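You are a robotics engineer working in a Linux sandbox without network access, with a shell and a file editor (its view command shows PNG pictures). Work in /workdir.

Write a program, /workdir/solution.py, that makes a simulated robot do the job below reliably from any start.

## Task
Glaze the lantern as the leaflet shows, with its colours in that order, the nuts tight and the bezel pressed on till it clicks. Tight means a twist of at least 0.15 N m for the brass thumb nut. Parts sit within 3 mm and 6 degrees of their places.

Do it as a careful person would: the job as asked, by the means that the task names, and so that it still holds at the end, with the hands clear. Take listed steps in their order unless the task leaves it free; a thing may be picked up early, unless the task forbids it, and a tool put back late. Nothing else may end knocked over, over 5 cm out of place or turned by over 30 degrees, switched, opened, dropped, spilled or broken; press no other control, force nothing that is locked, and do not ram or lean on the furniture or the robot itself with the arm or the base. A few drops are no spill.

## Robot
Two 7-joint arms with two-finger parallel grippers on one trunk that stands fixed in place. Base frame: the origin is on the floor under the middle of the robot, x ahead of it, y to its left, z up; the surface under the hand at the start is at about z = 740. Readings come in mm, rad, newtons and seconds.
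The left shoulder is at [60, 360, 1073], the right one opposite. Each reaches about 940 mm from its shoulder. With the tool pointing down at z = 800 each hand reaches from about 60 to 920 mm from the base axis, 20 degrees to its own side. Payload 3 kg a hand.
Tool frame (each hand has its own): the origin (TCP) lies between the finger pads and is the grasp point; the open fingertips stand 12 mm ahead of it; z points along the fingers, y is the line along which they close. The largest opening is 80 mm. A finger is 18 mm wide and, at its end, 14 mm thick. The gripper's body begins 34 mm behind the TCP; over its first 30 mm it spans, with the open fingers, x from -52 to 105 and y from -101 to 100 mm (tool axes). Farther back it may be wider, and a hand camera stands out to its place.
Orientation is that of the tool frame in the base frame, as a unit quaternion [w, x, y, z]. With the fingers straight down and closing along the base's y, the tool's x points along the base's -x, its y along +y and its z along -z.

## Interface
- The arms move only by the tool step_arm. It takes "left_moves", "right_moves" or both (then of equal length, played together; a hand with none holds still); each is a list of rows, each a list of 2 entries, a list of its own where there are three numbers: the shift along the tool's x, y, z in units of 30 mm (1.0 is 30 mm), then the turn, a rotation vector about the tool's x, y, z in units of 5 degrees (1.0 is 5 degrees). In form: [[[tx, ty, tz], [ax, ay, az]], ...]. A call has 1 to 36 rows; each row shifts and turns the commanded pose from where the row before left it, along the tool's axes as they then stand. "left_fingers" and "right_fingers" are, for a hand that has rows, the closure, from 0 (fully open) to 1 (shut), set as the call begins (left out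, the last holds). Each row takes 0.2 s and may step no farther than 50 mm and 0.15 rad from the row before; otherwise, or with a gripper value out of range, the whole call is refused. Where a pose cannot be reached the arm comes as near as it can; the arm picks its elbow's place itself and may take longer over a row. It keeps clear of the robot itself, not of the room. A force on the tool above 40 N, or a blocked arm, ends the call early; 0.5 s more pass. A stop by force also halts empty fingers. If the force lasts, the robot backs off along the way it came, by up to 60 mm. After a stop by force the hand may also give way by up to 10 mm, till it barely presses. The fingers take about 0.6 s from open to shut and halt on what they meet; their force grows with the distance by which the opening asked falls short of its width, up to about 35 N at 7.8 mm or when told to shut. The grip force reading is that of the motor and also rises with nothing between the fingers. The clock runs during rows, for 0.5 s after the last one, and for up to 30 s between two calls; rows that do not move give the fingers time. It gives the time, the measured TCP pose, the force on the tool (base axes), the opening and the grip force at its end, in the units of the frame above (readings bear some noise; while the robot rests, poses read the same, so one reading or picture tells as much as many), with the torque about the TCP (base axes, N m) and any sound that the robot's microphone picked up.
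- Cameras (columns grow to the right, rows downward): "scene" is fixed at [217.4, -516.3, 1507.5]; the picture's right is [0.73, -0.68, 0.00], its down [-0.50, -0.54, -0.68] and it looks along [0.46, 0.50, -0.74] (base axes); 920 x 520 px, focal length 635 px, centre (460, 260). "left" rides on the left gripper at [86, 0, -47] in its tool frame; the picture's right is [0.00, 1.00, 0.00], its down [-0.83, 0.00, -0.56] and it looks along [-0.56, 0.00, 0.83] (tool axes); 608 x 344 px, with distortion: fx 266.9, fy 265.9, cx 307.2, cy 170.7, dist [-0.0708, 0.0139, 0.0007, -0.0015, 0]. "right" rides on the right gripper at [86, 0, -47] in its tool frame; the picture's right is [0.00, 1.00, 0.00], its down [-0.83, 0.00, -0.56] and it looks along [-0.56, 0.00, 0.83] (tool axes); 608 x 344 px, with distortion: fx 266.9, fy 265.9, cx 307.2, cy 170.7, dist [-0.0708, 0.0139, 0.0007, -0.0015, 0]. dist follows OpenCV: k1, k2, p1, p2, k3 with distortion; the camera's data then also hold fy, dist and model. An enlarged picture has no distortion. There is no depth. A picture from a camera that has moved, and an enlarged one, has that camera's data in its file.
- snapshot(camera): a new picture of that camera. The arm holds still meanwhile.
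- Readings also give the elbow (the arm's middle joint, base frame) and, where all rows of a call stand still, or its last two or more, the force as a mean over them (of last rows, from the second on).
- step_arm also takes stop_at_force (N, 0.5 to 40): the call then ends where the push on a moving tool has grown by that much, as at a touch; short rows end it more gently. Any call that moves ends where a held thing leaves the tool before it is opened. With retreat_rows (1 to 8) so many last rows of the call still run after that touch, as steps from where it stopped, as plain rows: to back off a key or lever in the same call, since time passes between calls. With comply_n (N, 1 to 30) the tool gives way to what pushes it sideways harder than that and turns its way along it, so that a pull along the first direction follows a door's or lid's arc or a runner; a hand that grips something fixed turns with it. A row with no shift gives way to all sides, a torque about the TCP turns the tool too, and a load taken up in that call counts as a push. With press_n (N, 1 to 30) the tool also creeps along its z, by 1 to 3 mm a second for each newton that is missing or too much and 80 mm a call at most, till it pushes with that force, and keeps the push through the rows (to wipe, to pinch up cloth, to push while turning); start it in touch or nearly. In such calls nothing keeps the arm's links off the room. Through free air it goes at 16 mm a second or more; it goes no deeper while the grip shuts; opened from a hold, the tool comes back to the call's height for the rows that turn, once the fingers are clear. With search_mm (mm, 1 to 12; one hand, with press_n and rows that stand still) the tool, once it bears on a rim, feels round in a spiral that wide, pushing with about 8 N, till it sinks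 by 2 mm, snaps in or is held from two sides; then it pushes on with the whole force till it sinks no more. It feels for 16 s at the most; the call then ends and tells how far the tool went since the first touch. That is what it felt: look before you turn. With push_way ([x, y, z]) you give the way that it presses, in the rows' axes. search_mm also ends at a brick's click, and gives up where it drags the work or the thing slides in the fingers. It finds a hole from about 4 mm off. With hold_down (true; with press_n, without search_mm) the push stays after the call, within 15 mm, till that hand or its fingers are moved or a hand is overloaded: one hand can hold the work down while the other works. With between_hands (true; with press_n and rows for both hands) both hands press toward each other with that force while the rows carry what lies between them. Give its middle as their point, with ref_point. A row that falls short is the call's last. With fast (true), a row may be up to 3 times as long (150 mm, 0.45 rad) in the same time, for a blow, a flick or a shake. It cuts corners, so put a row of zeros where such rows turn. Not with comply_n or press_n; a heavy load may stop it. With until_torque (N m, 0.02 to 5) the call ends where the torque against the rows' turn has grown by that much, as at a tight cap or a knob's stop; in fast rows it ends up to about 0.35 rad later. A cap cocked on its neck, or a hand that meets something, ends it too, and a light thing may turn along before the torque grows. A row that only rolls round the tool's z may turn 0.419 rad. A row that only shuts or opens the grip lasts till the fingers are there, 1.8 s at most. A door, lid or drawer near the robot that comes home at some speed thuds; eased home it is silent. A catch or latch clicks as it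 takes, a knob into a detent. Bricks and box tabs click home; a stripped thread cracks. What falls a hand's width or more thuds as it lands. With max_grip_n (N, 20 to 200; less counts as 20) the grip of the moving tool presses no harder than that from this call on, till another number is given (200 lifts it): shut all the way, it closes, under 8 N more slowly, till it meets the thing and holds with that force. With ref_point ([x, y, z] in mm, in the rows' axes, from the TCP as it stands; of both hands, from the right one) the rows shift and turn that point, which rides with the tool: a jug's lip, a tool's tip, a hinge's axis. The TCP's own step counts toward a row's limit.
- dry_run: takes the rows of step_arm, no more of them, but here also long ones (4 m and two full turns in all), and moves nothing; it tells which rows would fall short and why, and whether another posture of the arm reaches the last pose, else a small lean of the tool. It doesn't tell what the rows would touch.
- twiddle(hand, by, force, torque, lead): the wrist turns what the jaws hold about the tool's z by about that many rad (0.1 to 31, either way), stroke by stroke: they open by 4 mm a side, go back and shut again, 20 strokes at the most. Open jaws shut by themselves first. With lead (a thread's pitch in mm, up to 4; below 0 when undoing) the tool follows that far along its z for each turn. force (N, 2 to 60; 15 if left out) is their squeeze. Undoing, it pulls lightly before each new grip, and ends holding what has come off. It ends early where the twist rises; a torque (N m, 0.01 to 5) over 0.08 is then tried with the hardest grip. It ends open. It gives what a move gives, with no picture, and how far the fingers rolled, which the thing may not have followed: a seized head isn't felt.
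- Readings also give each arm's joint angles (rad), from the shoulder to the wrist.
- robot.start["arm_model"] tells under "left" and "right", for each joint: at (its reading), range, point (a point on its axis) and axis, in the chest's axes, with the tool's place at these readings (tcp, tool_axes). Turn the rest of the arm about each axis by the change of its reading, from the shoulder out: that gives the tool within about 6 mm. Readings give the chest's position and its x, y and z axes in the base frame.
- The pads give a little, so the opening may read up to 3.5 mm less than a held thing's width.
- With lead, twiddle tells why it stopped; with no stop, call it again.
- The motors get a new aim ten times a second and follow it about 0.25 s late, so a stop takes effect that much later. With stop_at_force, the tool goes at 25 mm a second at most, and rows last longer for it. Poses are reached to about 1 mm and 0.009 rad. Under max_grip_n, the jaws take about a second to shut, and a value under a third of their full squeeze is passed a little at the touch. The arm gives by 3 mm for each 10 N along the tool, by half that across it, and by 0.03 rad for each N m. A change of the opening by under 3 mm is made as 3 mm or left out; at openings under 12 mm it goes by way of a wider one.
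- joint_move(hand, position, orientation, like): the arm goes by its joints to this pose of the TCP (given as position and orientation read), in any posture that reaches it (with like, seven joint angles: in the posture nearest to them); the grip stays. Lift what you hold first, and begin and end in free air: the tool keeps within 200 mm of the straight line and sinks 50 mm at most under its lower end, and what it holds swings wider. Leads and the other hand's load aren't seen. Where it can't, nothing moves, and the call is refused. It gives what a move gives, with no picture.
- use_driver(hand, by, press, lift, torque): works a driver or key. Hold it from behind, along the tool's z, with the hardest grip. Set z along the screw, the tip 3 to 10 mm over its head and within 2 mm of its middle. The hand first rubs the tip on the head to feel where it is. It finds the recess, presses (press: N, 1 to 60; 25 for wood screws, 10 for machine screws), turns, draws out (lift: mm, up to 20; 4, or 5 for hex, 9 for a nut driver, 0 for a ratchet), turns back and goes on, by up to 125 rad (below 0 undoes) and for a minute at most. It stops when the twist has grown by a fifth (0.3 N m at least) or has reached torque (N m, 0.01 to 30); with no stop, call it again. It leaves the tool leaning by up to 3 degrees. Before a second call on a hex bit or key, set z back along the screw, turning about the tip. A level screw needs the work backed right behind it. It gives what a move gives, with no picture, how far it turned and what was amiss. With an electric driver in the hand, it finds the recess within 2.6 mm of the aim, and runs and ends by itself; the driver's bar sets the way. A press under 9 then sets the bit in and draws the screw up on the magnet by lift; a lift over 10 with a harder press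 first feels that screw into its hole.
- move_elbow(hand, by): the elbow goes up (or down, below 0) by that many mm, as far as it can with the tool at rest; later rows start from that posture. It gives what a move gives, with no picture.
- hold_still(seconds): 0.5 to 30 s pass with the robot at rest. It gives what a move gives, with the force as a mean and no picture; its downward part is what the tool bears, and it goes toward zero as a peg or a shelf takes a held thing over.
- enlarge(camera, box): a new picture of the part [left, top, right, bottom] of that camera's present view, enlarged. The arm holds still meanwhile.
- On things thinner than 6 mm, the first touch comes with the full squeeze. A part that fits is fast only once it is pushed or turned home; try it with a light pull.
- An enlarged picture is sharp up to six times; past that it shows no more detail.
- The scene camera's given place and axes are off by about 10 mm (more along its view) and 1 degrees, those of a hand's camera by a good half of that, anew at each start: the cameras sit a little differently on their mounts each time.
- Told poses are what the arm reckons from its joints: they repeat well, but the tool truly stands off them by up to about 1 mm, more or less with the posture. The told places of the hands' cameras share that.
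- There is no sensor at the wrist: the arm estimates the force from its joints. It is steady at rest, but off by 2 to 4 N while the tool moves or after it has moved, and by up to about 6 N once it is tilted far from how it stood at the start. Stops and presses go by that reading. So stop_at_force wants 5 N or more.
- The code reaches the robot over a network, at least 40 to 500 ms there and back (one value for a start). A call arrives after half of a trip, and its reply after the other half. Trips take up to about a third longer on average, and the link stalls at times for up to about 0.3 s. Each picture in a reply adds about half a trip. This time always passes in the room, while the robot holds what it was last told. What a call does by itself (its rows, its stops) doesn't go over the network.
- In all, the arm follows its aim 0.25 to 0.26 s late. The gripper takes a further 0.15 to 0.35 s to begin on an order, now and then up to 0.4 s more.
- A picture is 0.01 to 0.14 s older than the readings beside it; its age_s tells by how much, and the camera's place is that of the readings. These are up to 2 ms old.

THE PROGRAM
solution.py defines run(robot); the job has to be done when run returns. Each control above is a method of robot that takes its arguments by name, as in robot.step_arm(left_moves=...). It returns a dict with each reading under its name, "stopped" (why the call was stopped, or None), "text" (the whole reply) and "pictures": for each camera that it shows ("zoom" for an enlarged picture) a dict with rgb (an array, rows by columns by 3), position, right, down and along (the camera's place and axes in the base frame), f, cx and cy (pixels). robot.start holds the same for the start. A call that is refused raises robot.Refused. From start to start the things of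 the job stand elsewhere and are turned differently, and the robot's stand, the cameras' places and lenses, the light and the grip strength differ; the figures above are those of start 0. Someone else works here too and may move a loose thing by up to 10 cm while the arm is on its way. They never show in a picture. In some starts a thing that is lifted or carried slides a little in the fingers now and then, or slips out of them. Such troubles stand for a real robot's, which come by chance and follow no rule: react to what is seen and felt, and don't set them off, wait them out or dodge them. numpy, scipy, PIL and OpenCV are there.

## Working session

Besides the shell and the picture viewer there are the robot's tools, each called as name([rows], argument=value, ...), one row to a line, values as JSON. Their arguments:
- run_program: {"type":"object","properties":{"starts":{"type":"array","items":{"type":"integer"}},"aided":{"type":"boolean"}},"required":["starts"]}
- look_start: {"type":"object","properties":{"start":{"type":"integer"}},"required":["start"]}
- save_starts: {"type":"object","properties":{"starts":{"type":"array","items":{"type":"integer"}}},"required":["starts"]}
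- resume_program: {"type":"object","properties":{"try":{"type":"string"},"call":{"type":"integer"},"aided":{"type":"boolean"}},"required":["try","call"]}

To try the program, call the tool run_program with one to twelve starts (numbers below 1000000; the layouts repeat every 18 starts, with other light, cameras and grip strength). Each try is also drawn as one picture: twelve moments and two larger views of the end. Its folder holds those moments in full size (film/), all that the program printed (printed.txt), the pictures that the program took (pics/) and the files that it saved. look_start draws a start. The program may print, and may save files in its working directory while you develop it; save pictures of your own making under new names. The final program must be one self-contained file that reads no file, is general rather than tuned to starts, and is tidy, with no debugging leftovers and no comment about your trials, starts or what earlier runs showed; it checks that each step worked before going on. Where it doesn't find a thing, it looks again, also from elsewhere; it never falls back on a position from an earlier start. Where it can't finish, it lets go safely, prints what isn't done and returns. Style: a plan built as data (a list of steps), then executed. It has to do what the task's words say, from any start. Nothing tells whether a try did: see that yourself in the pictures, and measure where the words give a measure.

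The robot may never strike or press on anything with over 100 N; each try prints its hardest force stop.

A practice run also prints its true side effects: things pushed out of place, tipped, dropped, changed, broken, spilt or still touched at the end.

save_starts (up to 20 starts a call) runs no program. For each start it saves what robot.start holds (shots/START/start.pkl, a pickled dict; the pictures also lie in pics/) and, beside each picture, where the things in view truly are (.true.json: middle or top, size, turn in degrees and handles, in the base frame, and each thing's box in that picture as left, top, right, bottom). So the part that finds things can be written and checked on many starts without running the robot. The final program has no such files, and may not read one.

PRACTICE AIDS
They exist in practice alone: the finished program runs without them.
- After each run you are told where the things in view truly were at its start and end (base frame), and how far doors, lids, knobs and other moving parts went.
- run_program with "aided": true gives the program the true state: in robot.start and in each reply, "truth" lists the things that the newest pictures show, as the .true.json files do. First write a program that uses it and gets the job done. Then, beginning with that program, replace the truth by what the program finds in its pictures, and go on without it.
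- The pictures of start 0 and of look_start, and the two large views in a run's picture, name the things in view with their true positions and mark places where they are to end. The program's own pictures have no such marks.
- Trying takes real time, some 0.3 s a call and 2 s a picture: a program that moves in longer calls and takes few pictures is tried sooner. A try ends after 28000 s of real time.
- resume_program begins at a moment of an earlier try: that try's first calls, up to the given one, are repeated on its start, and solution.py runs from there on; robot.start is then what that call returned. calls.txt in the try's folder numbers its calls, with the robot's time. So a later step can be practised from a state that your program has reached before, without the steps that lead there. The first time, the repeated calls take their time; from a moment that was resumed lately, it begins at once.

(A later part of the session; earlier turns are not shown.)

```bash
cd /workdir; cat dev/s3_see.py
```

```text
# ---------------------------------------------------------------- seeing
# A thing is measured by laying the outline of its model on the edges in one or more pictures.

MARK_SPACING, MARK_ERROR = 4, .4
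FAINT, CLEAR = 3, 10
RECOGNISED, STANDS_OUT, SEEN = .62, .3, .22
TILE, SWEEP = 44, 120000
MOUNT_SPREAD, SLACK_SPREAD = np.array([5, 5, 5, .7, .7, .7]), np.array([.5, .5, .5, .1, .1, .1])


@dataclass(eq=False)
class Offset:
    """How far a camera truly is from where it is told to be, in its own axes."""
    pose: np.ndarray = field(default_factory=pose)


def camera_pose(picture):
    axes = np.column_stack([picture[key] for key in ("right", "down", "along", "position")])
    return np.vstack([axes, (0, 0, 0, 1)])


class View:
    """An undistorted picture from a hand. The mount is shared by all its pictures, the slack is this one's own."""

    def __init__(self, picture, mount, fingers):
        self.image = cv2.GaussianBlur(picture["rgb"].astype(np.float32), (0, 0), .8)
        self.size = np.array(self.image.shape[1::-1])
        self.told, self.mount, self.slack = camera_pose(picture), mount, Offset()
        self.focal, self.centre = picture["f"], np.array([picture["cx"], picture["cy"]]) - .5
        self.fingers, self.tinted = fingers, {}

    def camera(self):
        return self.told @ self.mount.pose @ self.slack.pose

    def pixels(self, local):
        return self.centre + self.focal * local[..., :2] / local[..., 2:]

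    def rays(self, pixels):
        return np.c_[(pixels - self.centre) / self.focal, np.ones(len(pixels))] @ self.camera()[:3, :3].T

    def shows(self, pixels, border=4):
        return np.all((pixels > border) & (pixels < self.size - 1 - border), axis=-1)

    def scale(self, point):
        """Pixels per mm at this point."""
        return self.focal / max(carry(inverse(self.camera()), point)[2], 30)

    def shade(self, tint, pixels):
        if tint not in self.tinted:
            self.tinted[tint] = self.image @ np.float32(tint)
        x, y = np.rint(np.clip(pixels, 0, self.size - 1)).astype(int).T
        return self.tinted[tint][y, x].T


@dataclass
class Marks:
    """Points on the edges of a thing: in its axes, in the picture, and the outward direction there."""
    points: np.ndarray
    pixels: np.ndarray
    normals: np.ndarray
    tints: np.ndarray
    weights: np.ndarray
    solids: np.ndarray

    def only(self, chosen):
        return Marks(*(values[chosen] for values in vars(self).values()))

    def __len__(self):
        return len(self.points)


def outline(view, thing, most=None):
    """Marks all round the solids and rims of the thing, as far as they lie within the picture."""
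    into_view = inverse(view.camera()) @ thing.pose
    loops = [(corners, thing.kind.tint, index) for index, corners in enumerate(thing.kind.bodies)]
    parts = [[np.empty((0, *width))] for width in ((3,), (2,), (2,), (3,), (), ())]
    for corners, tint, index in (loops + [(corners, tint, -1) for corners, tint in thing.kind.rims])[:most]:
        local = carry(into_view, corners)
        if local[:, 2].min() < 15:
            continue
        pixels = view.pixels(local)
        first = cv2.convexHull(pixels.astype(np.float32), returnPoints=False)[:, 0]
        second = np.roll(first, -1)
        sides = pixels[second] - pixels[first]
        lengths = np.hypot(*sides.T)
        ends = np.cumsum(lengths)
        along = np.arange(MARK_SPACING / 2, ends[-1], MARK_SPACING)
        side = np.searchsorted(ends, along)
        share = ((ends[side] - along) / lengths[side])[:, None]
        points = share * corners[first[side]] + (1 - share) * corners[second[side]]
        values = (points, view.pixels(carry(into_view, points)), sides[side, ::-1] * (1, -1) / lengths[side, None],
                  np.tile(tint, (len(side), 1)), np.bincount(side)[side] ** -.5, np.full(len(side), index))
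        for part, value in zip(parts, values):
            part.append(value)
    marks = Marks(*map(np.concatenate, parts))
    return marks.only(view.shows(marks.pixels))


def visible(view, thing, scene):
    """The marks that nothing hides and that have something else than the thing itself behind them."""
    marks = outline(view, thing)
    camera, on_rim = view.camera(), marks.solids < 0
    depths = carry(inverse(camera) @ thing.pose, marks.points)[:, 2]
    rays = view.rays(marks.pixels + np.where(on_rim, 0, 2.5)[:, None] * marks.normals)
    nearest, own = np.full(len(marks), np.inf), np.zeros(len(marks), bool)
    for other in {thing, *view.fingers, *(each for each in scene if each.kind is not SURROUNDINGS)}:
        back = inverse(other.pose)
        origin, directions = carry(back, camera[:3, 3]), rays @ back[:3, :3].T
        for index, solid in enumerate(other.kind.solids):
            enter, leave = solid.crossing(origin, directions, 1.5 * (other.kind is FINGER))
            nearer = (enter < nearest) & (leave > 0) & ~((other is thing) & (marks.solids == index))
            nearest, own = np.where(nearer, enter, nearest), np.where(nearer, other is thing, own)
    return marks.only((nearest > depths - 1.5) & (on_rim | ~own))


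def best_shift(view, marks, tint, reach):
    """The shift in the picture, up to reach pixels, that lays the marks best on edges; and how well, up to 1."""
    marks = marks.only(np.linspace(0, len(marks) - 1, min(len(marks), 60)).astype(int))
    step = max(1.5, reach / 12)
    offsets = np.arange(-reach, reach + step / 2, step)
    shifts = np.stack(np.meshgrid(offsets, offsets), -1).reshape(-1, 2)
    inner, outer = (view.shade(tint, marks.pixels + shifts[:, None] + way * step * marks.normals) for way in (-1, 1))
    scores = np.tanh((inner - outer) / (2 * CLEAR)).mean(1)
    best = np.argmax(scores - .03 * np.hypot(*shifts.T) / reach)
    return shifts[best], scores[best]


def edges(view, marks, span, shift=np.zeros(2)):
    """How many pixels outside each mark its edge lies, and how clear that edge is, from 0 to 1."""
    steps = np.arange(-np.ceil(span) - 1, np.ceil(span) + 1.1, .5)
    x, y = np.moveaxis((marks.pixels + shift)[:, None] + steps[:, None] * marks.normals[:, None], -1, 0)
    profile = sum(map_coordinates(view.image[..., i], [y, x], order=1, mode="nearest") * marks.tints[:, i, None]
                  for i in range(3))
    fall = profile[:, :-2] - profile[:, 2:]
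    best = (fall * np.exp(-.5 * (steps[1:-1] / span) ** 2))[:, 1:-1].argmax(1) + 1
    before, peak, after = (fall[np.arange(len(marks)), best + i] for i in (-1, 0, 1))
    found = (peak > FAINT) & (peak >= before) & (peak >= after)
    out = steps[best + 1] + .25 * (after - before) / np.maximum(2 * peak - before - after, 1e-6)
    return found * (out + marks.normals @ shift), found * np.minimum(peak / CLEAR, 1)


def agreement(views, thing, scene, within):
    """How many of the thing's visible marks lie within so many mm of an edge, and how many there are."""
    matched, shown = 0, 0
    for view in views:
        marks, span = visible(view, thing, scene), max(1.5, within * view.scale(thing.pose[:3, 3]))
        out, clear = edges(view, marks, span)
        matched, shown = matched + clear[np.abs(out) <= span].sum(), shown + len(marks)
    return matched, shown


def support(views, thing, scene, within=.8):
    """The share of the thing's visible outline that lies on edges."""
    matched, shown = agreement(views, thing, scene, within)
    return matched / max(shown, 12)


def contrast(view, thing, scene):
    """How well the thing stands out from what lies round it, up to 1."""
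    marks, step = visible(view, thing, scene), max(2, 3 * view.scale(thing.pose[:3, 3]))
    marks = marks.only(marks.solids >= 0)
    outer, *inner = (view.shade(thing.kind.tint, marks.pixels + out * step * marks.normals)
                     for out in (1, -.5, -1, -1.5))
    return np.tanh((np.max(inner, 0) - outer) / (2 * CLEAR)).sum() / max(len(marks), 12)


def as_is(item, spread, about=np.eye(4)):
    """The belief that the item is where it is now, give or take three lengths and three angles about a frame in it."""
    axes, swing = about[:3, :3].T, np.radians(np.cross(about[:3, 3], np.eye(3)))
    strain = np.block([[axes, axes @ swing], [0 * axes, axes]]) / np.maximum(spread, 1e-3)[:, None]
    return {item: (item.pose, strain.T @ strain)}


def equations(view, thing, scene, items, reach, span):
    """For each mark: how it moves with the items, how far it has to move (mm), and its weight."""
    marks, scale = visible(view, thing, scene), view.scale(thing.pose[:3, 3])
    shift = best_shift(view, marks, thing.kind.tint, reach * scale)[0] if reach and len(marks) else np.zeros(2)
    out, clear = edges(view, marks, max(2.5, span * scale), shift)
    into_view = inverse(view.camera()) @ thing.pose
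    local = carry(into_view, marks.points)
    across = np.c_[marks.normals, -(marks.normals * local[:, :2]).sum(1) / local[:, 2]]
    own = across @ into_view[:3, :3]
    slopes = np.zeros((len(marks), len(items), 6))
    for index, item in enumerate(items):
        if item is thing:
            slopes[:, index] = np.c_[own, np.radians(np.cross(marks.points, own))]
        elif item in (view.mount, view.slack):
            slopes[:, index] = -np.c_[across, np.radians(np.cross(local, across))]
    return slopes.reshape(len(marks), 6 * len(items)), out * local[:, 2] / view.focal, clear * marks.weights


def fit(sightings, beliefs, scene, reach=0, spans=(4, 3, 2, 1.2, 1)):
    """Moves the items of the beliefs till each (view, thing) agrees. Outlines may at first be off by reach mm."""
    items = list(beliefs)
    firmness = block_diag(*(beliefs[item][1] for item in items))
    for span in spans:
        slopes, misses, weights = map(np.concatenate, zip(*(equations(view, thing, scene, items, reach, span)
                                                            for view, thing in sightings)))
        strays = [inverse(beliefs[item][0]) @ item.pose for item in items]
        stray = np.concatenate([np.r_[off[:3, 3], turn_of(off)] for off in strays])
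        left, reach = np.zeros(len(misses)), 0
        for _ in range(10):
            trust = weights / MARK_ERROR ** 2 / (1 + (3 * left / span) ** 2) ** 2
            step = np.linalg.solve(slopes.T @ (slopes * trust[:, None]) + firmness,
                                   slopes.T @ (trust * misses) - firmness @ stray)
            left = misses - slopes @ step
        for item, move in zip(items, step.reshape(-1, 6)):
            item.pose = item.pose @ pose(move[:3], move[3:])


def at_rest(thing, shift=10, turn=10, rise=.5):
    """The belief that the thing rests on a level surface about where it is now."""
    up = np.abs(thing.pose[2, :3]) > .7
    return as_is(thing, np.r_[np.where(up, rise, shift), up * turn * bool(thing.kind.symmetry or thing.tilt() == 90)])


def measure(views, thing, base, belief, starts, scene):
    """Fits the base, then the thing from the best of the starts, then both together."""
    beliefs = at_rest(base, 1.5, .5, .7) | as_is(views[-1].slack, 2 * SLACK_SPREAD)
    fit([(view, base) for view in views], beliefs, scene, 0, (4, 3, 2))
    tries = []
    for thing.pose, reach in itertools.product(starts, (0, 12)):
        fit([(view, thing) for view in views], belief, scene, reach, (4, 3, 2))
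        tries.append((support(views, thing, scene, 1.2), thing.pose))
    thing.pose = max(tries, key=lambda entry: entry[0])[1]
    fit([(view, each) for view in views for each in (thing, base)], beliefs | belief, scene, 0, (2, 1.2, 1))


def guesses(view, kind, level, places, tilt=0):
    """Things of the kind that the view may show resting near the places, the likeliest first."""
    found, eye = [], view.camera()[:3, 3]
    patch = np.array(list(itertools.product(np.linspace(-1, 1, 25), repeat=2)))
    yaws = {0: [0], 120: range(0, 60, 6), 180: range(0, 180, 12)}[180 if tilt else kind.symmetry]
    for x, y in places:
        middle = carry(kind.resting((x, y, level), 0, tilt), kind.middle())
        pixel, reach = view.pixels(carry(inverse(view.camera()), middle)), .6 * TILE * view.scale(middle)
        around = patch * (reach + np.ptp(kind.bodies[0][:, 0]) / 2 * view.scale(middle))
        if not view.shows(pixel, -20) or np.ptp(view.shade(kind.tint, pixel + around)) < 2 * CLEAR:
            continue
        tries = []
        for yaw in yaws:
            thing = Thing(kind, kind.resting((x, y, level), yaw, tilt))
            marks = outline(view, thing, 1)
            if len(marks) < 10:
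                break
            shift, score = best_shift(view, marks, kind.tint, reach)
            ray = view.rays(pixel + shift[None])[0]
            thing.pose = shifted(thing.pose, eye + ray * (middle[2] - eye[2]) / ray[2] - middle)
            tries.append((score, thing))
        found += sorted(tries, key=lambda entry: -entry[0])[:1]
    return [thing for score, thing in sorted(found, key=lambda entry: -entry[0]) if score > .25]


def tiles(low, high):
    return list(itertools.product(*(np.arange(low[i], high[i], TILE) for i in (0, 1))))


def turn_to_match(views, thing, detail, scene):
    """Of the two ways in which a hexagon with three studs or holes can stand, takes the one that the views show."""
    others = [other for other in scene if other is not thing]
    thing.pose = max((thing.pose @ spin(turn) for turn in (0, 60)),
                     key=lambda way: support(views, Thing(detail, way), others, 1))
    thing.pose = thing.pose @ spin(wrap(heading(thing.pose), 120) - heading(thing.pose))


def find_lean(views, thing, scene):
    """Tells whether a disc lies level or leans on something, and how."""
    fit([(view, thing) for view in views], as_is(thing, (10, 10, 10, 25, 25, 0)), scene, spans=(6, 6, 5, 4, 3, 2))
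    x, y, _ = thing.pose[:3, 2]
    lean = spin(np.degrees(np.arctan2(y, x))) @ pose(turn=(0, slant(thing.pose), 0))
    thing.pose = shifted(lean if slant(lean) > 10 else pose(), thing.pose[:3, 3])


def apart(a, b):
    """Whether two things can both stand where they are."""
    ends = [np.sort(np.abs(np.vstack(thing.kind.bodies)).max(0)[:2]) for thing in (a, b)]
    return np.hypot(*(a.middle() - b.middle())[:2]) > .8 * sum(max(narrow, .6 * wide) for narrow, wide in ends)


def recognise(views, leads, count, scene):
    """Up to so many things that two views agree on and that the scene does not hold yet. Leads are lists of guesses."""
    known = [thing for thing in scene if thing.kind in PARTS or thing.kind is FRAME]
    rated = []
    for lead in leads:
        fresh = []
        for thing in lead:
            if len(fresh) < count + 3 and all(apart(thing, other) for other in known + fresh):
                fresh.append(thing)
        for thing in fresh:
            fit([(view, thing) for view in views], at_rest(thing), scene, spans=(5, 4, 3, 2))
            if thing.kind is ROUNDEL:
                find_lean(views, thing, scene)
            shown, share = sorted(contrast(view, thing, scene) for view in views)[-2], support(views, thing, scene)
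            if shown > RECOGNISED and share > SEEN and not any(other.contains(thing.middle()) for other in scene):
                rated.append((shown + share, thing))
    found = []
    for _, thing in sorted(rated, key=lambda entry: -entry[0]):
        if len(found) < count and all(apart(thing, other) for other in known + found):
            found.append(thing)
    return found


def best_fit(views, thing, starts, belief, scene, reach, spans):
    """Fits the thing and the slack of the views from each of the starts, and keeps what agrees best."""
    tries = []
    for thing.pose in starts:
        beliefs = belief(thing)
        for view in views:
            view.slack.pose = pose()
            beliefs |= as_is(view.slack, SLACK_SPREAD)
        fit([(view, thing) for view in views], beliefs, scene, reach, spans)
        tries.append((support(views, thing, scene, .5), thing.pose, [view.slack.pose for view in views]))
    _, thing.pose, slacks = max(tries, key=lambda entry: entry[0])
    for view, slack in zip(views, slacks):
        view.slack.pose = slack


def find_posture(views, thing, scene):
    """Tells from close views whether a round thing stands or lies, which way it points, and which end is which."""
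    kind, others = thing.kind, [other for other in scene if other is not thing]
    place = (*thing.middle()[:2], thing.corners()[:, 2].min())
    starts = [kind.resting(place)] + [kind.resting(place, yaw, 90) for yaw in range(0, 180, 20)]
    best_fit(views, thing, starts, lambda each: at_rest(each, 5, 15), others, 8, (3, 2, 1.2, 1))

    def likelihood(way):
        if kind.ends is None:
            return -np.linalg.norm(way[:3, 3] - thing.home)
        matched, shown = agreement(views, Thing(kind.ends, way), others + [Thing(kind, way)], 1)
        return matched - .4 * shown

    thing.pose = max((thing.pose, thing.flipped()), key=likelihood)


def unexplained(view, tint, scene):
    """The picture in the tint, with no value at its border and where a known thing is."""
    shade = np.pad(view.image[1:-1, 1:-1] @ np.float32(tint), 1, constant_values=np.nan)
    for thing in view.fingers + [each for each in scene if each.kind in PARTS or each.kind is FRAME]:
        for corners in thing.kind.bodies:
            local = carry(inverse(view.camera()) @ thing.pose, corners)
            if local[:, 2].min() > 15:
                cv2.fillConvexPoly(shade, cv2.convexHull(view.pixels(local).astype(np.int32)), np.nan)
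    return shade


def sweep(views, kind, site, reach, scene):
    """Guesses, the likeliest first, at a plate that lies in any way near the site. They are bred from random ones."""
    shades, random = [unexplained(view, kind.tint, scene) for view in views], np.random.default_rng(0)
    rim = np.vstack([block((0,), (-1, 1), (-.6, 0, .6)), block((0,), (-.6, 0, .6), (-1, 1))])
    edge, outward = rim * np.ptp(kind.bodies[0], axis=0) / 2, np.trunc(rim)

    def standing_out(tries, step):
        probes = np.vstack([edge + step * outward, edge - step * outward, .4 * edge])
        points = probes @ Rotation.from_rotvec(tries[:, 3:], degrees=True).inv().as_matrix() + tries[:, None, :3]
        scores = []
        for view, shade in zip(views, shades):
            x, y = np.clip(view.pixels(carry(inverse(view.camera()), points)), 0, view.size - 1).astype(int).T
            outer, *inner = np.split(shade[y, x], 3)
            scores.append(np.nan_to_num(np.tanh((np.minimum(*inner) - outer) / (3 * CLEAR))).mean(0))
        return np.mean(scores, 0)

    tries = np.c_[site + random.uniform(-1, 1, (SWEEP, 3)) * reach, Rotation.random(SWEEP, random).as_rotvec(True)]
    tries = tries[np.argsort(-standing_out(tries, 7))[:150]]
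    for spread in np.geomspace(9, 1, 12):
        broods = tries[:, None] + random.normal(size=(len(tries), 40, 6)) * spread * (1, 1, 1, 2.3, 2.3, 2.3)
        broods[:, 0] = tries
        scores = standing_out(broods.reshape(-1, 6), 2 + spread / 2).reshape(len(tries), -1)
        kept = np.argsort(-scores.max(1))[:int(.85 * len(tries))]
        tries, best = broods[kept, scores.argmax(1)[kept]], scores.max(1)[kept]
    return [Thing(kind, pose(each[:3], each[3:]) @ pose(-kind.middle())) for each in tries[best > STANDS_OUT]]


def find_lie(views, thing, scene):
    """Measures from close views how a plate lies; tells whether it is there at all."""
    kind = thing.kind
    starts = [way for each in sweep(views, kind, thing.middle(), 15, scene)[::9] for way in (each.pose, each.flipped())]
    if not starts:
        return False
    best_fit(views, thing, starts, lambda each: as_is(each, (4, 4, 4, 8, 8, 8), pose(kind.middle())), scene, 0,
             (4, 3, 2, 1.2, 1))
    thing.pose = min(thing.ways_up(), key=slant)
    return support(views, thing, scene) > 2 * SEEN
```

```bash
cd /workdir; cat dev/s5_grasp.py
```

```text
# ---------------------------------------------------------------- choosing a grasp

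ROOM = 1.8
STROKE_STEP, LONGEST_STROKE = 5, 150
STEEPEST, LEAST_BITE = 60, 8


class Obstacles:
    def __init__(self, things):
        self.solids = [Solid(carry(thing.pose, corners)) for thing in things for corners in thing.kind.bodies]
        self.low = np.array([solid.corners.min(0) for solid in self.solids]) - ROOM
        self.high = np.array([solid.corners.max(0) for solid in self.solids]) + ROOM
        self.low[:, 2] = -np.inf

    def lift(self, points):
        """How far the points must rise to be clear of everything, and to stay so on their way up."""
        need = 0.0
        for i in np.flatnonzero(np.all((self.low < points.max(0)) & (self.high > points.min(0)), axis=1)):
            near = points[points[:, 2] < self.high[i, 2] - need]
            near = near[np.all((near > self.low[i]) & (near < self.high[i]), axis=1)]
            enter, leave = self.solids[i].crossing(near, np.array([0, 0, 1]), ROOM)
            need = leave[enter < np.inf].max(initial=need)
        return need


def grasp_pose(hold, yaw, tilt, shift):
    """The tool in the axes of the thing. A tilted hand holds with the lower corner of its pads."""
    on_pad = (float(np.clip(tilt / 6, -5, 5)), 0, FINGERTIP)
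    return attitude(yaw, tilt, polar(shift, yaw, hold.tip)) @ inverse(pose(on_pad))


@dataclass
class Stance:
    """One of the equal turns of a thing, with what it costs the hand to hold it so."""
    cost: float = np.inf
    turn: float = 0
    lift: float = 0
    stroke: float = 0


@dataclass
class Transfer:
    """How one thing gets from where it is to its seat, or to a goal on the board."""
    cost: float
    arm: Arm
    thing: Thing
    hold: Hold
    grasp: np.ndarray
    picking: Stance
    placing: Stance = None
    goal: np.ndarray = None

    def pick_pose(self):
        return self.thing.pose @ spin(self.picking.turn) @ self.grasp

    def place_pose(self, seat):
        if self.goal is not None:
            return self.goal @ self.grasp
        return raised(seat @ spin(self.placing.turn) @ self.grasp, self.placing.lift)


def best_stance(arm, grasp, place, symmetry, rise, hand, obstacles, allowed):
    """The cheapest way to hold a thing at the place, if the hand may stay higher by the allowed lift."""
    best = Stance()
    tools = {turn: place @ spin(turn) @ grasp for turn in range(0, 360, symmetry or 15)}
    strains = {turn: max(arm.strain(tool), arm.strain(raised(tool, rise))) for turn, tool in tools.items()}
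    for turn in sorted(tools, key=strains.get):
        if strains[turn] >= best.cost:
            break
        lift = obstacles.lift(carry(tools[turn], hand))
        if lift <= allowed and strains[turn] + 2 * lift < best.cost:
            best = Stance(strains[turn] + 2 * lift, turn, lift)
    return best


def best_stroke(arm, grasp, place, hand, obstacles):
    """The stance from which the hand can turn the thing at the place farthest clockwise."""
    best, strains = Stance(), []
    for turn in range(-180, 360, STROKE_STEP):
        tool = place @ spin(turn) @ grasp
        strain = max(arm.strain(tool), arm.strain(raised(tool, 20)))
        free = strain < np.inf and obstacles.lift(carry(tool, hand)) == 0
        strains = strains + [strain] if free else []
        for count in range(7, min(len(strains), LONGEST_STROKE // STROKE_STEP + 1) + 1):
            stroke = STROKE_STEP * (count - 1)
            cost = max(strains[-count:]) + 2000 / stroke
            if cost < best.cost:
                best = Stance(cost, turn, 0, stroke)
    return best


def best_transfer(arms, things, seat, entry, scene):
    """The easiest way to bring one of the things to the seat, or None."""
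    kind, best = things[0].kind, None
    around = {thing: Obstacles([other for other in scene if other is not thing]) for thing in things}
    lantern = Obstacles([other for other in scene if other not in things])
    ways = [(.25 * abs(tilt) + .2 * abs(shift), hold, yaw, tilt, shift)
            for hold in kind.holds for yaw in hold.yaws for tilt in hold.tilts for shift in hold.shifts]
    for (cost, hold, *way), arm in itertools.product(sorted(ways, key=lambda way: way[0]), arms):
        if best and cost >= best.cost:
            break
        wide, narrow = hand_points(hold.width + 2 * hold.play), hand_points(hold.width + hold.release)
        low_grasp = grasp_pose(hold, *way)

        def placing_with(grasp):
            if kind is NUT:
                return best_stroke(arm, low_grasp, raised(seat, NUT_GRIP - hold.tip), narrow, lantern)
            return best_stance(arm, grasp, seat, kind.symmetry, entry + 20, narrow, lantern, hold.drop)

        if kind is not NUT and placing_with(raised(low_grasp, hold.highest - hold.tip)).cost == np.inf:
            continue
        placings = {}
        for thing in things:
            picking = best_stance(arm, low_grasp, thing.pose, kind.symmetry, 100, wide, around[thing],
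                                  hold.highest - hold.tip)
            if picking.cost == np.inf:
                continue
            grasp = raised(low_grasp, picking.lift)
            if picking.lift not in placings:
                placings[picking.lift] = placing_with(grasp)
            placing = placings[picking.lift]
            if cost + picking.cost + placing.cost < (best.cost if best else np.inf):
                best = Transfer(cost + picking.cost + placing.cost, arm, thing, hold, grasp, picking, placing)
    return best


def round_grasps(thing):
    """Grasps across the axis of a round thing or, if it is short and on its side, by its ends."""
    across, middle, lying = thing.kind.holds[0], thing.kind.middle(), thing.tilt() == 90
    height = across.tip + 7 if thing.tilt() < 180 else 2 * middle[2] - across.tip - 7
    grips = [(across, (0, 0, height), turn, side) for turn in range(0, 360, 360 if lying else 30) for side in (0, 180)]
    if lying and 2 * middle[2] < across.width:
        grips += [(replace(across, width=2 * middle[2]), middle, 0, side) for side in (90, 270)]
    leans = [(0, tilt) for tilt in range(-STEEPEST, STEEPEST + 1, 10)] + [(-12, 0), (12, 0), (-12, 10), (12, 10)]
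    for (hold, point, turn, side), (askew, tilt) in itertools.product(grips, leans):
        start = thing.pose @ spin(turn)
        tool = attitude(heading(start) + side + askew, tilt, carry(start, point)) @ pose((0, 0, -5))
        yield abs(askew), hold, turn, tool


def edge_grasps(thing):
    """Grasps by two opposite edges of a plate, near a third one, with a corner of the pads reaching across it."""
    _, width, height = np.ptp(np.vstack(thing.kind.bodies), axis=0)
    for end, turn, tilt, inset in itertools.product(range(0, 360, 90), (0, 180), range(-90, 91, 5), (-4, 2, 8, 20)):
        across, along = (height, width) if end % 180 else (width, height)
        hold, way = replace(thing.kind.holds[1], width=across, play=min(6, (79 - across) / 2), sink=3), np.sign(tilt)
        start = thing.pose @ spin(turn) @ pose((0, 0, height / 2), (end, 0, 0))
        yield 0, hold, turn, start @ attitude(0, tilt, (5 * way, 0, along / 2 - inset)) @ pose((9 * way, 0, -FINGERTIP))


def bite(thing, tool):
    """How many square mm of a plate's edge lie on a finger's pad."""
    _, width, height = np.ptp(np.vstack(thing.kind.bodies), axis=0)
    grasp, levels = inverse(tool) @ thing.pose, (-1, 0, 1)
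    lengthwise = abs(grasp[1, 2]) > .7
    edge = block(levels, np.arange(width) - width / 2, (0,)) if lengthwise else block(levels, (0,), np.arange(height))
    x, _, z = carry(grasp, edge).T
    return np.sum((np.abs(x) < 9) & (np.abs(z) < FINGERTIP))


def any_grasps(arm, thing, obstacles):
    """Ways to take a thing however it lies. Where the fingers would meet something, they stay a little higher."""
    for cost, hold, turn, tool in (edge_grasps if thing.kind in PLATES else round_grasps)(thing):
        if tool_tilt(tool) > STEEPEST + 1:
            continue
        cost += max(arm.strain(tool), arm.strain(raised(tool, 100))) + .25 * tool_tilt(tool)
        lift = obstacles.lift(carry(tool, arm_points(hold.width + 2 * hold.play))) if cost < np.inf else np.inf
        if lift > 4.5 + hold.sink:
            continue
        if thing.kind in PLATES:
            area = bite(thing, raised(tool, lift - .8 * hold.sink))
            cost += 400 / area if area >= LEAST_BITE else np.inf
        else:
            cost += 2 * lift
        if cost < np.inf:
            grasp = inverse(thing.pose @ spin(turn)) @ raised(tool, lift)
            yield Transfer(cost, arm, thing, hold, grasp, Stance(cost, turn, lift))


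def ways_in(arms, thing, obstacles, seat, entry):
    """Transfers that bring a plate from however it lies straight to its seat; the easiest first."""
    ways = []
    for arm in arms:
        for way in any_grasps(arm, thing, obstacles):
            if tool_tilt(way.grasp) < 81 and abs(way.grasp[2, 1]) < .1:
                hand, tool = arm_points(way.hold.width + way.hold.release), way.pick_pose()
                sunk = way.grasp @ inverse(tool) @ raised(tool, -ROOM)
                placing = best_stance(arm, sunk, seat, 180, entry + 20, hand, obstacles, way.hold.drop)
                ways += [replace(way, cost=way.cost + placing.cost, placing=placing)] if placing.cost < np.inf else []
    return iter(sorted(ways, key=lambda each: each.cost))


def ways_to(arms, thing, goals, obstacles):
    """Transfers that set a thing down at one of the goals, each a cost and a pose; the easiest first."""
    ways = []
    for arm in arms:
        for way, (cost, goal) in itertools.product(any_grasps(arm, thing, obstacles), goals):
            tool = goal @ way.grasp
            if tool_tilt(tool) < STEEPEST + 1 and abs(tool[2, 1]) < .1:
                cost += way.cost + max(arm.strain(tool), arm.strain(raised(tool, 100))) + .25 * tool_tilt(tool)
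                ways += [replace(way, cost=cost, goal=goal)] if cost < np.inf else []
    for way in sorted(ways, key=lambda each: each.cost):
        hand = carry(way.goal @ way.grasp, arm_points(way.hold.width + way.hold.release))
        lift = obstacles.lift(np.vstack([hand, carry(raised(way.goal, 2), thing.kind.bodies[0])]))
        if lift < 4 + way.hold.sink:
            yield replace(way, goal=raised(way.goal, lift))


def ways_home(arms, thing, obstacles):
    """Transfers that set a round thing down at its home, a quarter turn nearer to upright.

    The thing may be let go while it still leans, as long as it is well short of tipping back.
    """
    tilt = max(thing.tilt() - 90, 0)
    width, _, height = np.ptp(thing.kind.bodies[0], axis=0)
    tipping = np.degrees(np.arctan2(height, width) if tilt else np.arctan2(width, height))
    leans = range(0, int(.6 * tipping), 10) if thing.tilt() else [0]
    goals = [(.3 * lean, thing.kind.resting(thing.home, yaw, tilt + lean))
             for lean in leans for yaw in range(0, 360, 30)]
    return ways_to(arms, thing, goals, obstacles)


def ways_aside(arms, thing, obstacles, spots, ways_on):
    """Transfers that lay a toppled thing at one of the spots in such a way that there is a way on from there."""
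    goals = []
    for spot, yaw in itertools.product(spots, range(0, 360, 60)):
        laid = replace(thing, pose=thing.kind.resting(spot, yaw, 90))
        onward = obstacles.lift(laid.corners() + (0, 0, 2)) == 0 and next(ways_on(arms, laid, obstacles), None)
        if onward:
            goals += [(onward.cost, laid.pose @ spin(turn)) for turn in range(0, 360, thing.kind.symmetry or 360)]
    return ways_to(arms, thing, goals, obstacles)
```

```bash
cd /workdir; cat dev/s6_job.py | head -300
```

```text
# ---------------------------------------------------------------- the job

BOARD_GUESS = 760
FARTHEST_STUD, LONGEST_PULL = 862, 42
TOUCH, SNAP_FORCES = 9, (24, 30, 36)
RESISTS, HARDEST_TWIST = .15, .42
FREE_TURNS, MOST_TURNS = 6, 11
FEELING_TURN, FIRM_TURN, FIRM_TWISTS = 20, 10, 4
ATTEMPTS = 8
NUDGES = ((0, 0), (0, 0), (0, 1.3), (0, -1.3), (1.1, 0), (-1.1, 0), (0, 2.6), (0, -2.6))

# Views of the frame: turn from the arm's bearing, tilt, distance, and how far aside the camera aims.
FRAME_VIEWS = ((-50, 0, 260, 60), (20, 15, 300, -110), (95, -5, 260, 70), (165, -15, 250, -40))

# Turns from the arm's bearing for the views of a search, for further ones, and for those from close by.
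SEARCH_TURNS, FURTHER_TURNS, CLOSE_TURNS = (-40, 10, 60), (-15, 100), (150, 45, -60)

# Spots on the board, in its axes, where a toppled thing may be laid aside.
SPOTS = block((-50, -10, 30), (-290, -220, -150, 150, 220, 290), (0,))


class Lost(Trouble):
    """A thing is not where it was thought to be."""


class Stuck(Trouble):
    """A thing keeps catching over its seat."""


class HemmedIn(Trouble):
    """No grasp brings a thing to its seat."""


class Job:
    def __init__(self, robot):
        self.arms = self.left, self.right = Arm(robot, "left"), Arm(robot, "right")
        self.scene, self.frame, self.board, self.level = [], None, None, BOARD_GUESS
        self.held = self.taken_from = None
        self.failures = Trouble, robot.Refused

    def all_of(self, kind, fitted=False):
        return [thing for thing in self.scene if thing.kind is kind and thing.fitted == fitted]

    def other(self, arm):
        return self.left if arm is self.right else self.right

    # Getting about

    def way_to(self, arm, start, end, load=None):
        """Poses that take the hand, and the load that it holds, over everything."""
        carried = [carry(self.held, np.vstack(load.kind.bodies))] if load else []
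        depth = max(-(np.vstack([arm_points(80)] + carried) @ tool[2, :3]).min() for tool in (start, end))
        top = max((thing.corners()[:, 2].max() for thing in self.scene if thing not in (load, self.board)),
                  default=self.level + 200)
        return arm.route(start, end, top + depth + 15) + [end]

    def travel(self, arm, tool, gap=None, carrying=None):
        if distance(arm.aim, tool) < 2.5 and angle_between(arm.aim, tool) < 1:
            return
        for _ in range(2):
            arrived = arm.follow(self.way_to(arm, arm.aim, tool, carrying and carrying.thing), gap)
            arm.lift_elbow()
            arm.settle()
            if carrying:
                self.check_grip(carrying)
            if arrived:
                return
        raise Trouble(f"the {arm.side} arm did not get through")

    def park(self, arm):
        self.travel(arm, attitude(0, 0, (600, 560 * arm.outward, self.level + 270)))

    def look_from(self, arm, target, yaw, tilt, away, points=None):
        """Takes the hand to where it sees the target, as nearly as it can, and takes a picture."""
        tool = arm.viewpoint(target, yaw, tilt, away)
        tool = raised(tool, Obstacles(self.scene).lift(carry(raised(tool, -25), hand_points(80))))
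        self.travel(arm, arm.within_reach(tool, EASY_STRETCH), 0)
        return arm.look(points)

    def look_round(self, site, turns, away, points=None):
        """Pictures of the site from several sides, taken by the nearer hand."""
        arm = min(self.arms, key=lambda each: np.linalg.norm(site - each.shoulder))
        self.park(self.other(arm))
        return [self.look_from(arm, site, arm.bearing(site) - arm.outward * turn, 0, away, points) for turn in turns]

    # Finding things

    def find_frame(self):
        for arm, x, y in ((self.right, 600, -100), (self.left, 600, 150), (self.right, 500, -350)):
            self.park(self.other(arm))
            self.travel(arm, attitude(0, 0, (x, y, self.level + 360)), 0)
            view = arm.look()
            for frame in guesses(view, FRAME, self.level, tiles((400, -600), (1000, 600)))[:3]:
                fit([(view, frame)], at_rest(frame), [])
                if support([view], frame, []) > SEEN:
                    frame.fitted = True
                    return frame
        raise Trouble("the lantern's frame was not found")

    def calibrate(self):
        """Looks at the frame from all sides and at the fingers, to learn where it and the two cameras truly are."""
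        middle, views, pads = carry(self.frame.pose, (0, 0, 70)), [], []
        beliefs = at_rest(self.frame, 20, 5, 15)
        for arm in (self.right, self.left):
            self.park(self.other(arm))
            beliefs |= as_is(arm.mount, MOUNT_SPREAD)
            for turn, tilt, away, aside in FRAME_VIEWS:
                yaw = arm.bearing(middle) - arm.outward * turn
                target = middle + polar(aside, yaw + 90)
                views.append(self.look_from(arm, target, yaw, tilt, away, self.frame.corners()))
                beliefs |= as_is(views[-1].slack, SLACK_SPREAD)
                if tilt > 0:
                    view = arm.look(carry(arm.pose, SHUT_PADS.rims[0][0]), 35)
                    view.fingers = []
                    pads.append((view, Thing(SHUT_PADS, arm.pose)))
        sightings = [(view, self.frame) for view in views]
        fit(sightings, beliefs, [], 22, (5, 5, 4, 3))
        fit(sightings + pads, beliefs, [], 4, (3, 2, 1.2, 1))
        turn_to_match(views, self.frame, STUD_SET, self.scene)
        self.level = self.frame.pose[2, 3]

    def missing(self):
        counts = {kind: count - sum(thing.kind is kind for thing in self.scene) for kind, count in PARTS.items()}
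        return {kind: count for kind, count in counts.items() if count}

    def search(self, sites, reach):
        """Looks at the sites, from more sides if need be, till all missing things are found; returns those found."""
        views, found = [], []
        for turns in (SEARCH_TURNS, FURTHER_TURNS):
            if not self.missing():
                break
            searched = []
            for site in sites:
                views += self.look_round(site, turns, 340)
                places = [(x, y) for x, y in tiles(site - reach, site + reach) if x < self.board.pose[0, 3] + 150]
                searched += [(view, places) for view in views[-2:]]
            for kind in self.missing():
                for height, tilt in kind.rests:
                    if kind in self.missing():
                        leads = [guesses(view, kind, self.level + height, places, tilt) for view, places in searched]
                        things = recognise(views, leads, self.missing()[kind], self.scene)
                        self.scene += things
                        found += things
        for thing in found:
            thing.home = thing.pose[:3, 3]
            if thing.kind is ROOF:
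                turn_to_match(views, thing, HOLE_SET, self.scene)
            if thing.kind in STANDS and slant(thing.pose) < 10:
                self.scene.append(Thing(STANDS[thing.kind], thing.pose))
        return found

    def halves(self):
        return [self.board.pose[:3, 3] + (-50, y, 20) for y in (200, -200)]

    def survey(self):
        self.frame = self.find_frame()
        self.board = Thing(SURROUNDINGS, pose(self.frame.pose[:3, 3]))
        self.scene += [self.frame, self.board]
        self.calibrate()
        self.board.pose = pose(self.frame.pose[:3, 3], (0, 0, wrap(heading(self.frame.pose), 60)))
        self.search(self.halves(), 220)

    def draw_near(self):
        """Where a stud is too far off for a hand to turn its nut, slides the frame a little by the opposite post."""
        def reach(angle):
            foot = carry(self.frame.pose, polar(POST_RING, angle))
            return min(((np.hypot(*(foot - arm.shoulder)[:2]), arm) for arm in self.arms), key=lambda entry: entry[0])

        angle = max(STUDS, key=lambda each: reach(each)[0])
        away, arm = reach(angle)
        if away < FARTHEST_STUD:
            return
        post = self.frame.pose @ spin(angle + 180) @ pose((POST_RING - 2, 0, POST_TOP - 28))
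        tool = min((post @ attitude(yaw) for yaw in (90, -90)), key=arm.strain)
        self.park(self.other(arm))
        self.travel(arm, raised(tool, 65), 40)
        if arm.feel(tool, 6, TOUCH + 3):
            arm.shut_on(25)
            arm.follow(arm.line(arm.aim, shifted(arm.aim, post[:3, 0] * LONGEST_PULL), 3))
            self.frame.pose = shifted(self.frame.pose, (arm.pose - tool)[:3, 3] * (1, 1, 0))
            arm.open_to(40)
        arm.move(raised(arm.aim, 65), 15)
        self.calibrate()

    def find_plate(self, kind, sites):
        """Looks at one site after the other for a plate that may lie in any way, and measures it from close by."""
        for site in sites:
            views = self.look_round(site, SEARCH_TURNS, 340)
            for thing in sweep(views, kind, site + (0, 0, 25), (200, 220, 60), self.scene)[:1]:
                around = thing.middle() + block((-45, 45), (-45, 45), (-10, 30))
                if find_lie(self.look_round(thing.middle(), CLOSE_TURNS, 230, around), thing, self.scene):
                    self.scene.append(thing)
                    return

    def find_again(self, lost):
        """Looks for a thing that was moved or has fallen, first near by and then all over the board."""
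        self.scene.remove(lost)
        near_by = [np.array([*lost.middle()[:2], self.level + 20])]
        if lost.kind in PLATES:
            self.find_plate(lost.kind, near_by + self.halves())
            return
        for thing in self.search(near_by, 160) + self.search(self.halves(), 220):
            if thing.kind is lost.kind:
                thing.home = lost.home
            if thing.kind.rests is TOPPLES:
                away = 170 + 2 * thing.kind.middle()[2]
                find_posture(self.look_round(thing.middle(), CLOSE_TURNS, away, thing.corners()), thing, self.scene)

    def inspect(self, arm, thing, base, belief, starts):
        """Measures the thing and what it is fitted on with both cameras; tells how well the thing shows."""
        watcher, before = self.other(arm), base.pose
        points = np.vstack([thing.corners(), base.corners()])
        facing = wrap(heading(thing.pose) * watcher.outward + 67, 180) - 67
        yaw = watcher.outward * (np.clip(facing, -95, -40) if thing.kind in PLATES else -60)
        target = carry(self.frame.pose, (0, 0, 130))
        try:
            side = self.look_from(watcher, target, yaw, 34, 400, points)
        except Trouble:
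            side = self.look_from(watcher, target, -100 * watcher.outward, 34, 480, points)
        side.fingers += [*arm.fingers(), Thing(HAND, arm.pose)]
        views = [arm.look(points), side]
        measure(views, thing, base, belief, starts, self.scene)
        for each in self.scene:
            if each.fitted and each not in (thing, base):
                each.pose = base.pose @ inverse(before) @ each.pose
        return support(views, thing, self.scene)

    def inspect_held(self, transfer, base):
        """Measures how the thing sits in the fingers; it may have slid down and swung about the line between them."""
        arm, thing, hold = transfer.arm, transfer.thing, transfer.hold
        thing.pose, tool = arm.pose @ self.held, inverse(self.held)
        grip = pose(carry(tool, (0, 0, 5)), (0, 0, heading(tool)))
        starts = [thing.pose @ grip @ pose((0, 0, -abs(swing)), (0, swing, 0)) @ inverse(grip) for swing in hold.swings]
        self.inspect(arm, thing, base, as_is(thing, (hold.creep, 1, 6, hold.sway / 3, hold.sway, 1.5), grip), starts)
        self.held = inverse(arm.pose) @ thing.pose

    # Choosing what to do

    def seat(self, step):
        return self.all_of(step.on, True)[0].pose @ step.seat

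    def to_seat(self, things, step, later):
        """The best transfer of one of the things for the step, or None. Of the last two, both must reach a seat."""
        def best(for_step, among, without=None):
            scene = [thing for thing in self.scene if thing is not without]
            return best_transfer(self.arms, among, self.seat(for_step), for_step.entry, scene)

        if len(things) != 2:
            return best(step, things)
        last = next(each for each in later if each.kind is step.kind)
        pairs = [(best(step, [one]), best(last, [other], one)) for one, other in (things, things[::-1])]
        return min(pairs, key=lambda pair: sum(each.cost if each else 1000 for each in pair))[0]

    def ways_out(self, thing, step):
        """Transfers for a thing that lies awkwardly: a plate goes to its seat, a round thing home, or either aside."""
        obstacles = Obstacles([other for other in self.scene if other is not thing])
        ways_on = partial(ways_in, seat=self.seat(step), entry=step.entry) if thing.kind in PLATES else ways_home

        def cost(way_up):
            return next((way.cost for way in ways_on(self.arms, replace(thing, pose=way_up), obstacles)), np.inf)

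        thing.pose = min(thing.ways_up(), key=cost)
        yield from itertools.islice(ways_on(self.arms, thing, obstacles), 20)
        if thing.tilt() == 90:
            spots = [spot for spot in carry(self.board.pose, SPOTS) if np.linalg.norm(spot - thing.middle()) > 30]
            yield from itertools.islice(ways_aside(self.arms, thing, obstacles, spots, ways_on), 20)

    def rescue(self, things, step):
        """The easiest way out for one of the things that the arm can follow, or None."""
        for thing in things:
            for transfer in self.ways_out(thing, step):
                arm, first, last = transfer.arm, transfer.pick_pose(), transfer.place_pose(self.seat(step))
                self.park(self.other(arm))
                if arm.could_follow(self.way_to(arm, arm.aim, first) + self.way_to(arm, first, last)):
                    return transfer
        return None

    def choose(self, step, later):
        """A transfer for the step. What has toppled is seen to first."""
        if not self.all_of(step.kind):
            self.search(self.halves(), 220)
        if not self.all_of(step.kind) and step.kind in PLATES:
            self.find_plate(step.kind, self.halves())
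        toppled = [thing for thing in self.all_of(step.kind) if thing.tilt()]
        upright = [thing for thing in self.all_of(step.kind) if not thing.tilt()]
        transfer = self.rescue(toppled, step)
        if upright and not transfer:
            transfer = self.to_seat(upright, step, later) or self.rescue(filter(Thing.astray, upright), step)
        if not transfer:
            raise HemmedIn(f"no {step.kind.name} was found that can be brought to its seat")
        return transfer

    # Handling one thing

    def check_grip(self, transfer):
        if not transfer.hold.fits(transfer.arm.gap):
            if self.held is not None:
                transfer.thing.pose = transfer.arm.pose @ self.held
```

```bash
cd /workdir; cat dev/s6_job.py | tail -n +301
```

```text
            raise Lost(f"the {transfer.thing.kind.name} is not in the fingers")

    def pick(self, transfer):
        arm, thing, hold = transfer.arm, transfer.thing, transfer.hold
        beyond_middle = (thing.pose - self.frame.pose)[1, 3] * arm.outward < 60
        if beyond_middle or distance(self.other(arm).aim, self.frame.pose) < 330:
            self.park(self.other(arm))
        self.travel(arm, raised(transfer.pick_pose(), 70), hold.width + 2 * hold.play)
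        expected, view = thing.pose, arm.look(thing.corners(), 30)
        fit([(view, thing)], at_rest(thing, 2, 2), self.scene, 5)
        if support([view], thing, self.scene) < SEEN or distance(expected, thing.pose) > 5:
            raise Lost(f"the {thing.kind.name} is not where it was")
        tool = transfer.pick_pose()
        arm.move(raised(tool, 22))
        if not any(arm.feel(raised(tool, -hold.sink), 5, TOUCH + 3) or distance(arm.pose, tool) < 3 for _ in range(2)):
            raise Lost(f"something is in the way to the {thing.kind.name}")
        if hold.sink:
            arm.ease_off()
        arm.shut_on(hold.width)
        self.check_grip(transfer)
        self.held = inverse(arm.pose) @ thing.pose @ spin(transfer.picking.turn)
        self.held[1, 3] -= carry(self.held, thing.kind.middle())[1]
        self.taken_from = arm.pose @ self.held
        lifted = arm.move(raised(arm.aim, 20), 7)
        self.check_grip(transfer)
        if not lifted:
            raise Lost(f"what the fingers hold is not a loose {thing.kind.name}")

    def insert(self, transfer, step):
        """Holds the thing over its seat, measures both, and lowers it. If it catches, it is lifted and tried anew."""
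        arm, thing, hold = transfer.arm, transfer.thing, transfer.hold
        base, hand = self.all_of(step.on, True)[0], hand_points(hold.width + hold.release)
        obstacles = Obstacles([each for each in self.scene if each is not thing])
        clear = max(step.entry, transfer.placing.lift)

        def seated(nudge=(0, 0)):
            return self.seat(step) @ pose((*nudge, 0)) @ spin(transfer.placing.turn) @ inverse(self.held)

        self.travel(arm, raised(seated(), clear + 14), carrying=transfer)
        for nudge in NUDGES:
            for _ in range(3):
                self.check_grip(transfer)
                before = seated()
                self.inspect_held(transfer, base)
                if np.hypot(*(before - seated())[:2, 3]) < 2.5:
                    break
                arm.move(raised(seated(), clear + 14))
            tool = seated(nudge)
            rest = step.perch + obstacles.lift(carry(raised(tool, step.perch), hand))
            end = rest if rest > step.perch else rest - 2
            arm.move(raised(tool, clear + 4))
            mouth = raised(tool, max(clear - 6, end))
            arm.follow(arm.line(arm.aim, mouth, 2) + arm.line(mouth, raised(tool, end), 5), stop_at_force=TOUCH)
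            self.check_grip(transfer)
            down = arm.pose[2, 3] - tool[2, 3] < max(step.perch + step.slack, rest + 2.5)
            if down and (not step.fasten or step.fasten(self, transfer, step)):
                return
            arm.move(raised(arm.aim, tool[2, 3] + clear + 14 - arm.aim[2, 3]), 8)
            arm.move(raised(seated(), clear + 14))
        raise Stuck(f"the {thing.kind.name} does not go in")

    def set_down(self, transfer, place):
        """Lowers the thing onto the board till it touches."""
        arm, tool = transfer.arm, place @ inverse(self.held)
        self.park(self.other(arm))
        self.travel(arm, raised(tool, 25), carrying=transfer)
        arm.feel(raised(tool, -1), 3, TOUCH)
        arm.ease_off()
        transfer.thing.pose = place

    def let_go(self, transfer):
        arm = transfer.arm
        arm.open_to(max(arm.gap, transfer.hold.width + transfer.hold.release))
        self.held = None
        over = raised(arm.aim, 24)
        arm.follow(arm.line(arm.aim, over, 8) + arm.line(over, arm.within_reach(raised(over, 50))))

    def confirm(self, transfer, step):
        """Looks, from more sides if need be, whether the thing is fitted; tells whether it is near its seat at all."""
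        arm, thing, base = transfer.arm, transfer.thing, self.all_of(step.on, True)[0]
        for turn in (None, -40, 40):
            if turn:
                self.look_from(arm, thing.middle(), arm.bearing(thing.middle()) + turn, 0, 220)
            thing.pose = self.seat(step) @ spin(transfer.placing.turn)
            shown = self.inspect(arm, thing, base, at_rest(thing, .7, .5, 4), [thing.pose])
            if shown > step.share and distance(thing.pose, self.seat(step)) < step.tolerance:
                thing.fitted = True
                return True
        if step.fasten:
            raise Trouble(f"the {thing.kind.name} is not seen in its place")
        return shown > step.share

    def carry_out(self, transfer, step):
        """Picks the thing up and brings it where it is to go. If that fails, it is put back, or at least let go."""
        try:
            self.pick(transfer)
            if transfer.goal is None:
                self.insert(transfer, step)
            else:
                self.set_down(transfer, transfer.goal)
        except self.failures as trouble:
            if self.held is not None and not isinstance(trouble, Lost):
                self.set_down(transfer, self.taken_from)
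            raise
        finally:
            self.let_go(transfer)

    def do(self, step, later):
        for _ in range(ATTEMPTS):
            transfer = self.choose(step, later)
            thing = transfer.thing
            try:
                self.carry_out(transfer, step)
                at_seat = transfer.goal is None
            except (Lost, Stuck):
                at_seat = not step.fasten and np.hypot(*(thing.pose - self.seat(step))[:2, 3]) < 30
            if not (at_seat and self.confirm(transfer, step)):
                self.find_again(thing)
            if thing.fitted:
                return
        raise Trouble(f"the {step.kind.name} could not be fitted")

    def work_off(self, to_do):
        """Does the steps and strikes them off. A pane that is hemmed in waits till the others are out of its way."""
        put_off = []
        while to_do:
            step, later = to_do[0], to_do[1:]
            try:
                self.do(step, later)
                to_do.pop(0)
            except HemmedIn:
                panes = sum(each.kind in PANES for each in later)
                if step.kind not in PANES or not panes or step in put_off:
                    raise
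                put_off.append(step)
                to_do.insert(panes, to_do.pop(0))

    # Fastening

    def screw_down(self, transfer, step):
        """Turns the nut, stroke by stroke, till it is tight; tells whether it took the thread.

        Near the end each stroke begins slowly, to feel whether the nut resists. If so, it gets a short, firm twist.
        """
        arm, hold, stroke, seat = transfer.arm, transfer.hold, transfer.placing.stroke, self.seat(step)
        gripped, axis = arm.pose, carry(arm.pose, self.held[:3, 3] * (1, 0, 1))[:2]
        if not arm.follow(arc(raised(gripped, -1.5), axis, arm.aim, stroke, 6)):
            return False
        axis, turned, twists = pivot(gripped, arm.pose), stroke, 0
        if not arm.holds_fast():
            return False
        self.held, level = None, seat[2, 3] + NUT_GRIP - hold.tip - transfer.picking.lift
        for _ in range(MOST_TURNS * 360 // stroke):
            start = pose((*axis, level), (0, 0, heading(seat) + transfer.placing.turn)) @ transfer.grasp
            arm.open_to(hold.width + hold.release)
            arm.follow(arc(start, axis, arm.aim, 0, 22), fast=True)
            arm.settle()
            arm.shut_on(hold.width)
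            if not hold.fits(arm.gap):
                raise Trouble("the fingers miss the nut on its stud")
            gripped, near_end = arm.pose, turned > FREE_TURNS * 360
            resists = near_end and not arm.follow(arc(start, axis, arm.aim, FEELING_TURN, 2), until_torque=RESISTS)
            last = wrap(heading(start) - heading(arm.pose)) + FIRM_TURN if resists else stroke
            if arm.follow(arc(start, axis, arm.aim, last, ROW_TURN), until_torque=HARDEST_TWIST) and not resists:
                axis = pivot(gripped, arm.pose)
            turned += wrap(heading(gripped) - heading(arm.pose))
            twists += resists
            if twists == FIRM_TWISTS:
                return True
        raise Trouble("the nut does not get tight")

    def press_home(self, transfer, step):
        """Presses the bezel down and eases off again; tells whether it clicked."""
        arm = transfer.arm
        for force in SNAP_FORCES:
            arm.feel(raised(arm.aim, -34), 1, force)
            clicked = arm.heard_click()
            arm.follow(arm.line(arm.aim, raised(arm.pose, 1), 8))
            if clicked or arm.heard_click():
                return True
        return False


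# ---------------------------------------------------------------- the plan

@dataclass(eq=False)
class Step:
    """Fit a thing of this kind at this seat on another, and fasten it if a way to do so is given.

    Entry and perch tell how far over its seat it meets the lantern and comes to rest. It counts as lowered within
    slack of there, and as fitted where a share of its outline then shows within tolerance of its seat.
    """
    kind: Kind
    on: Kind
    seat: np.ndarray
    entry: float
    perch: float = 0
    slack: float = 4
    share: float = SEEN
    tolerance: float = 3
    fasten: object = None


def in_face(kind, angle, height):
    seat = pose(polar(FACE_RING, angle, height), (0, 0, angle))
    return Step(kind, FRAME, seat, POST_TOP - height, slack=8, share=1.5 * SEEN)


def on_stud(angle):
    seat = pose(polar(POST_RING, angle, ROOF_TOP))
    return Step(NUT, FRAME, seat, STUD_TIP - ROOF_TOP, NUT_PERCH, slack=2.5, fasten=Job.screw_down)


PLAN = [
    Step(CANDLE, FRAME, pose((0, 0, FLOOR)), CUP_RIM - FLOOR, slack=6.5),
    Step(CHIMNEY, FRAME, pose((0, 0, FLOOR)), 91),
    in_face(ORANGE_PANE, 180, FLOOR),
    in_face(GREEN_PANE, 240, FLOOR),
    in_face(BLUE_PANE, 300, FLOOR),
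    in_face(ORANGE_PANE, 0, FLOOR),
    in_face(GREEN_PANE, 60, FLOOR),
    in_face(BLUE_PANE, 120, FLOOR),
    *(in_face(FRIEZE, angle, PANE_TOP) for angle in (0, 60, 300, 120, 240, 180)),
    Step(ROOF, FRAME, pose((0, 0, POST_TOP)), STUD_TIP - POST_TOP),
    *(on_stud(angle) for angle in STUDS),
    Step(ROUNDEL, ROOF, pose((0, 0, 36)), 3, tolerance=1.9),
    Step(BEZEL, ROOF, pose((0, 0, 24.4)), 15.4, 1.5, fasten=Job.press_home),
]


def run(robot):
    job, to_do = Job(robot), list(PLAN)
    try:
        job.survey()
        job.draw_near()
        job.work_off(to_do)
        print("The lantern is glazed.")
    except job.failures as trouble:
        print(f"Stopped: {trouble}. Not fitted: {', '.join(step.kind.name for step in to_do)}.")
    for arm in job.arms:
        try:
            job.park(arm)
        except job.failures as trouble:
            print(f"The {arm.side} hand is not parked: {trouble}.")
```

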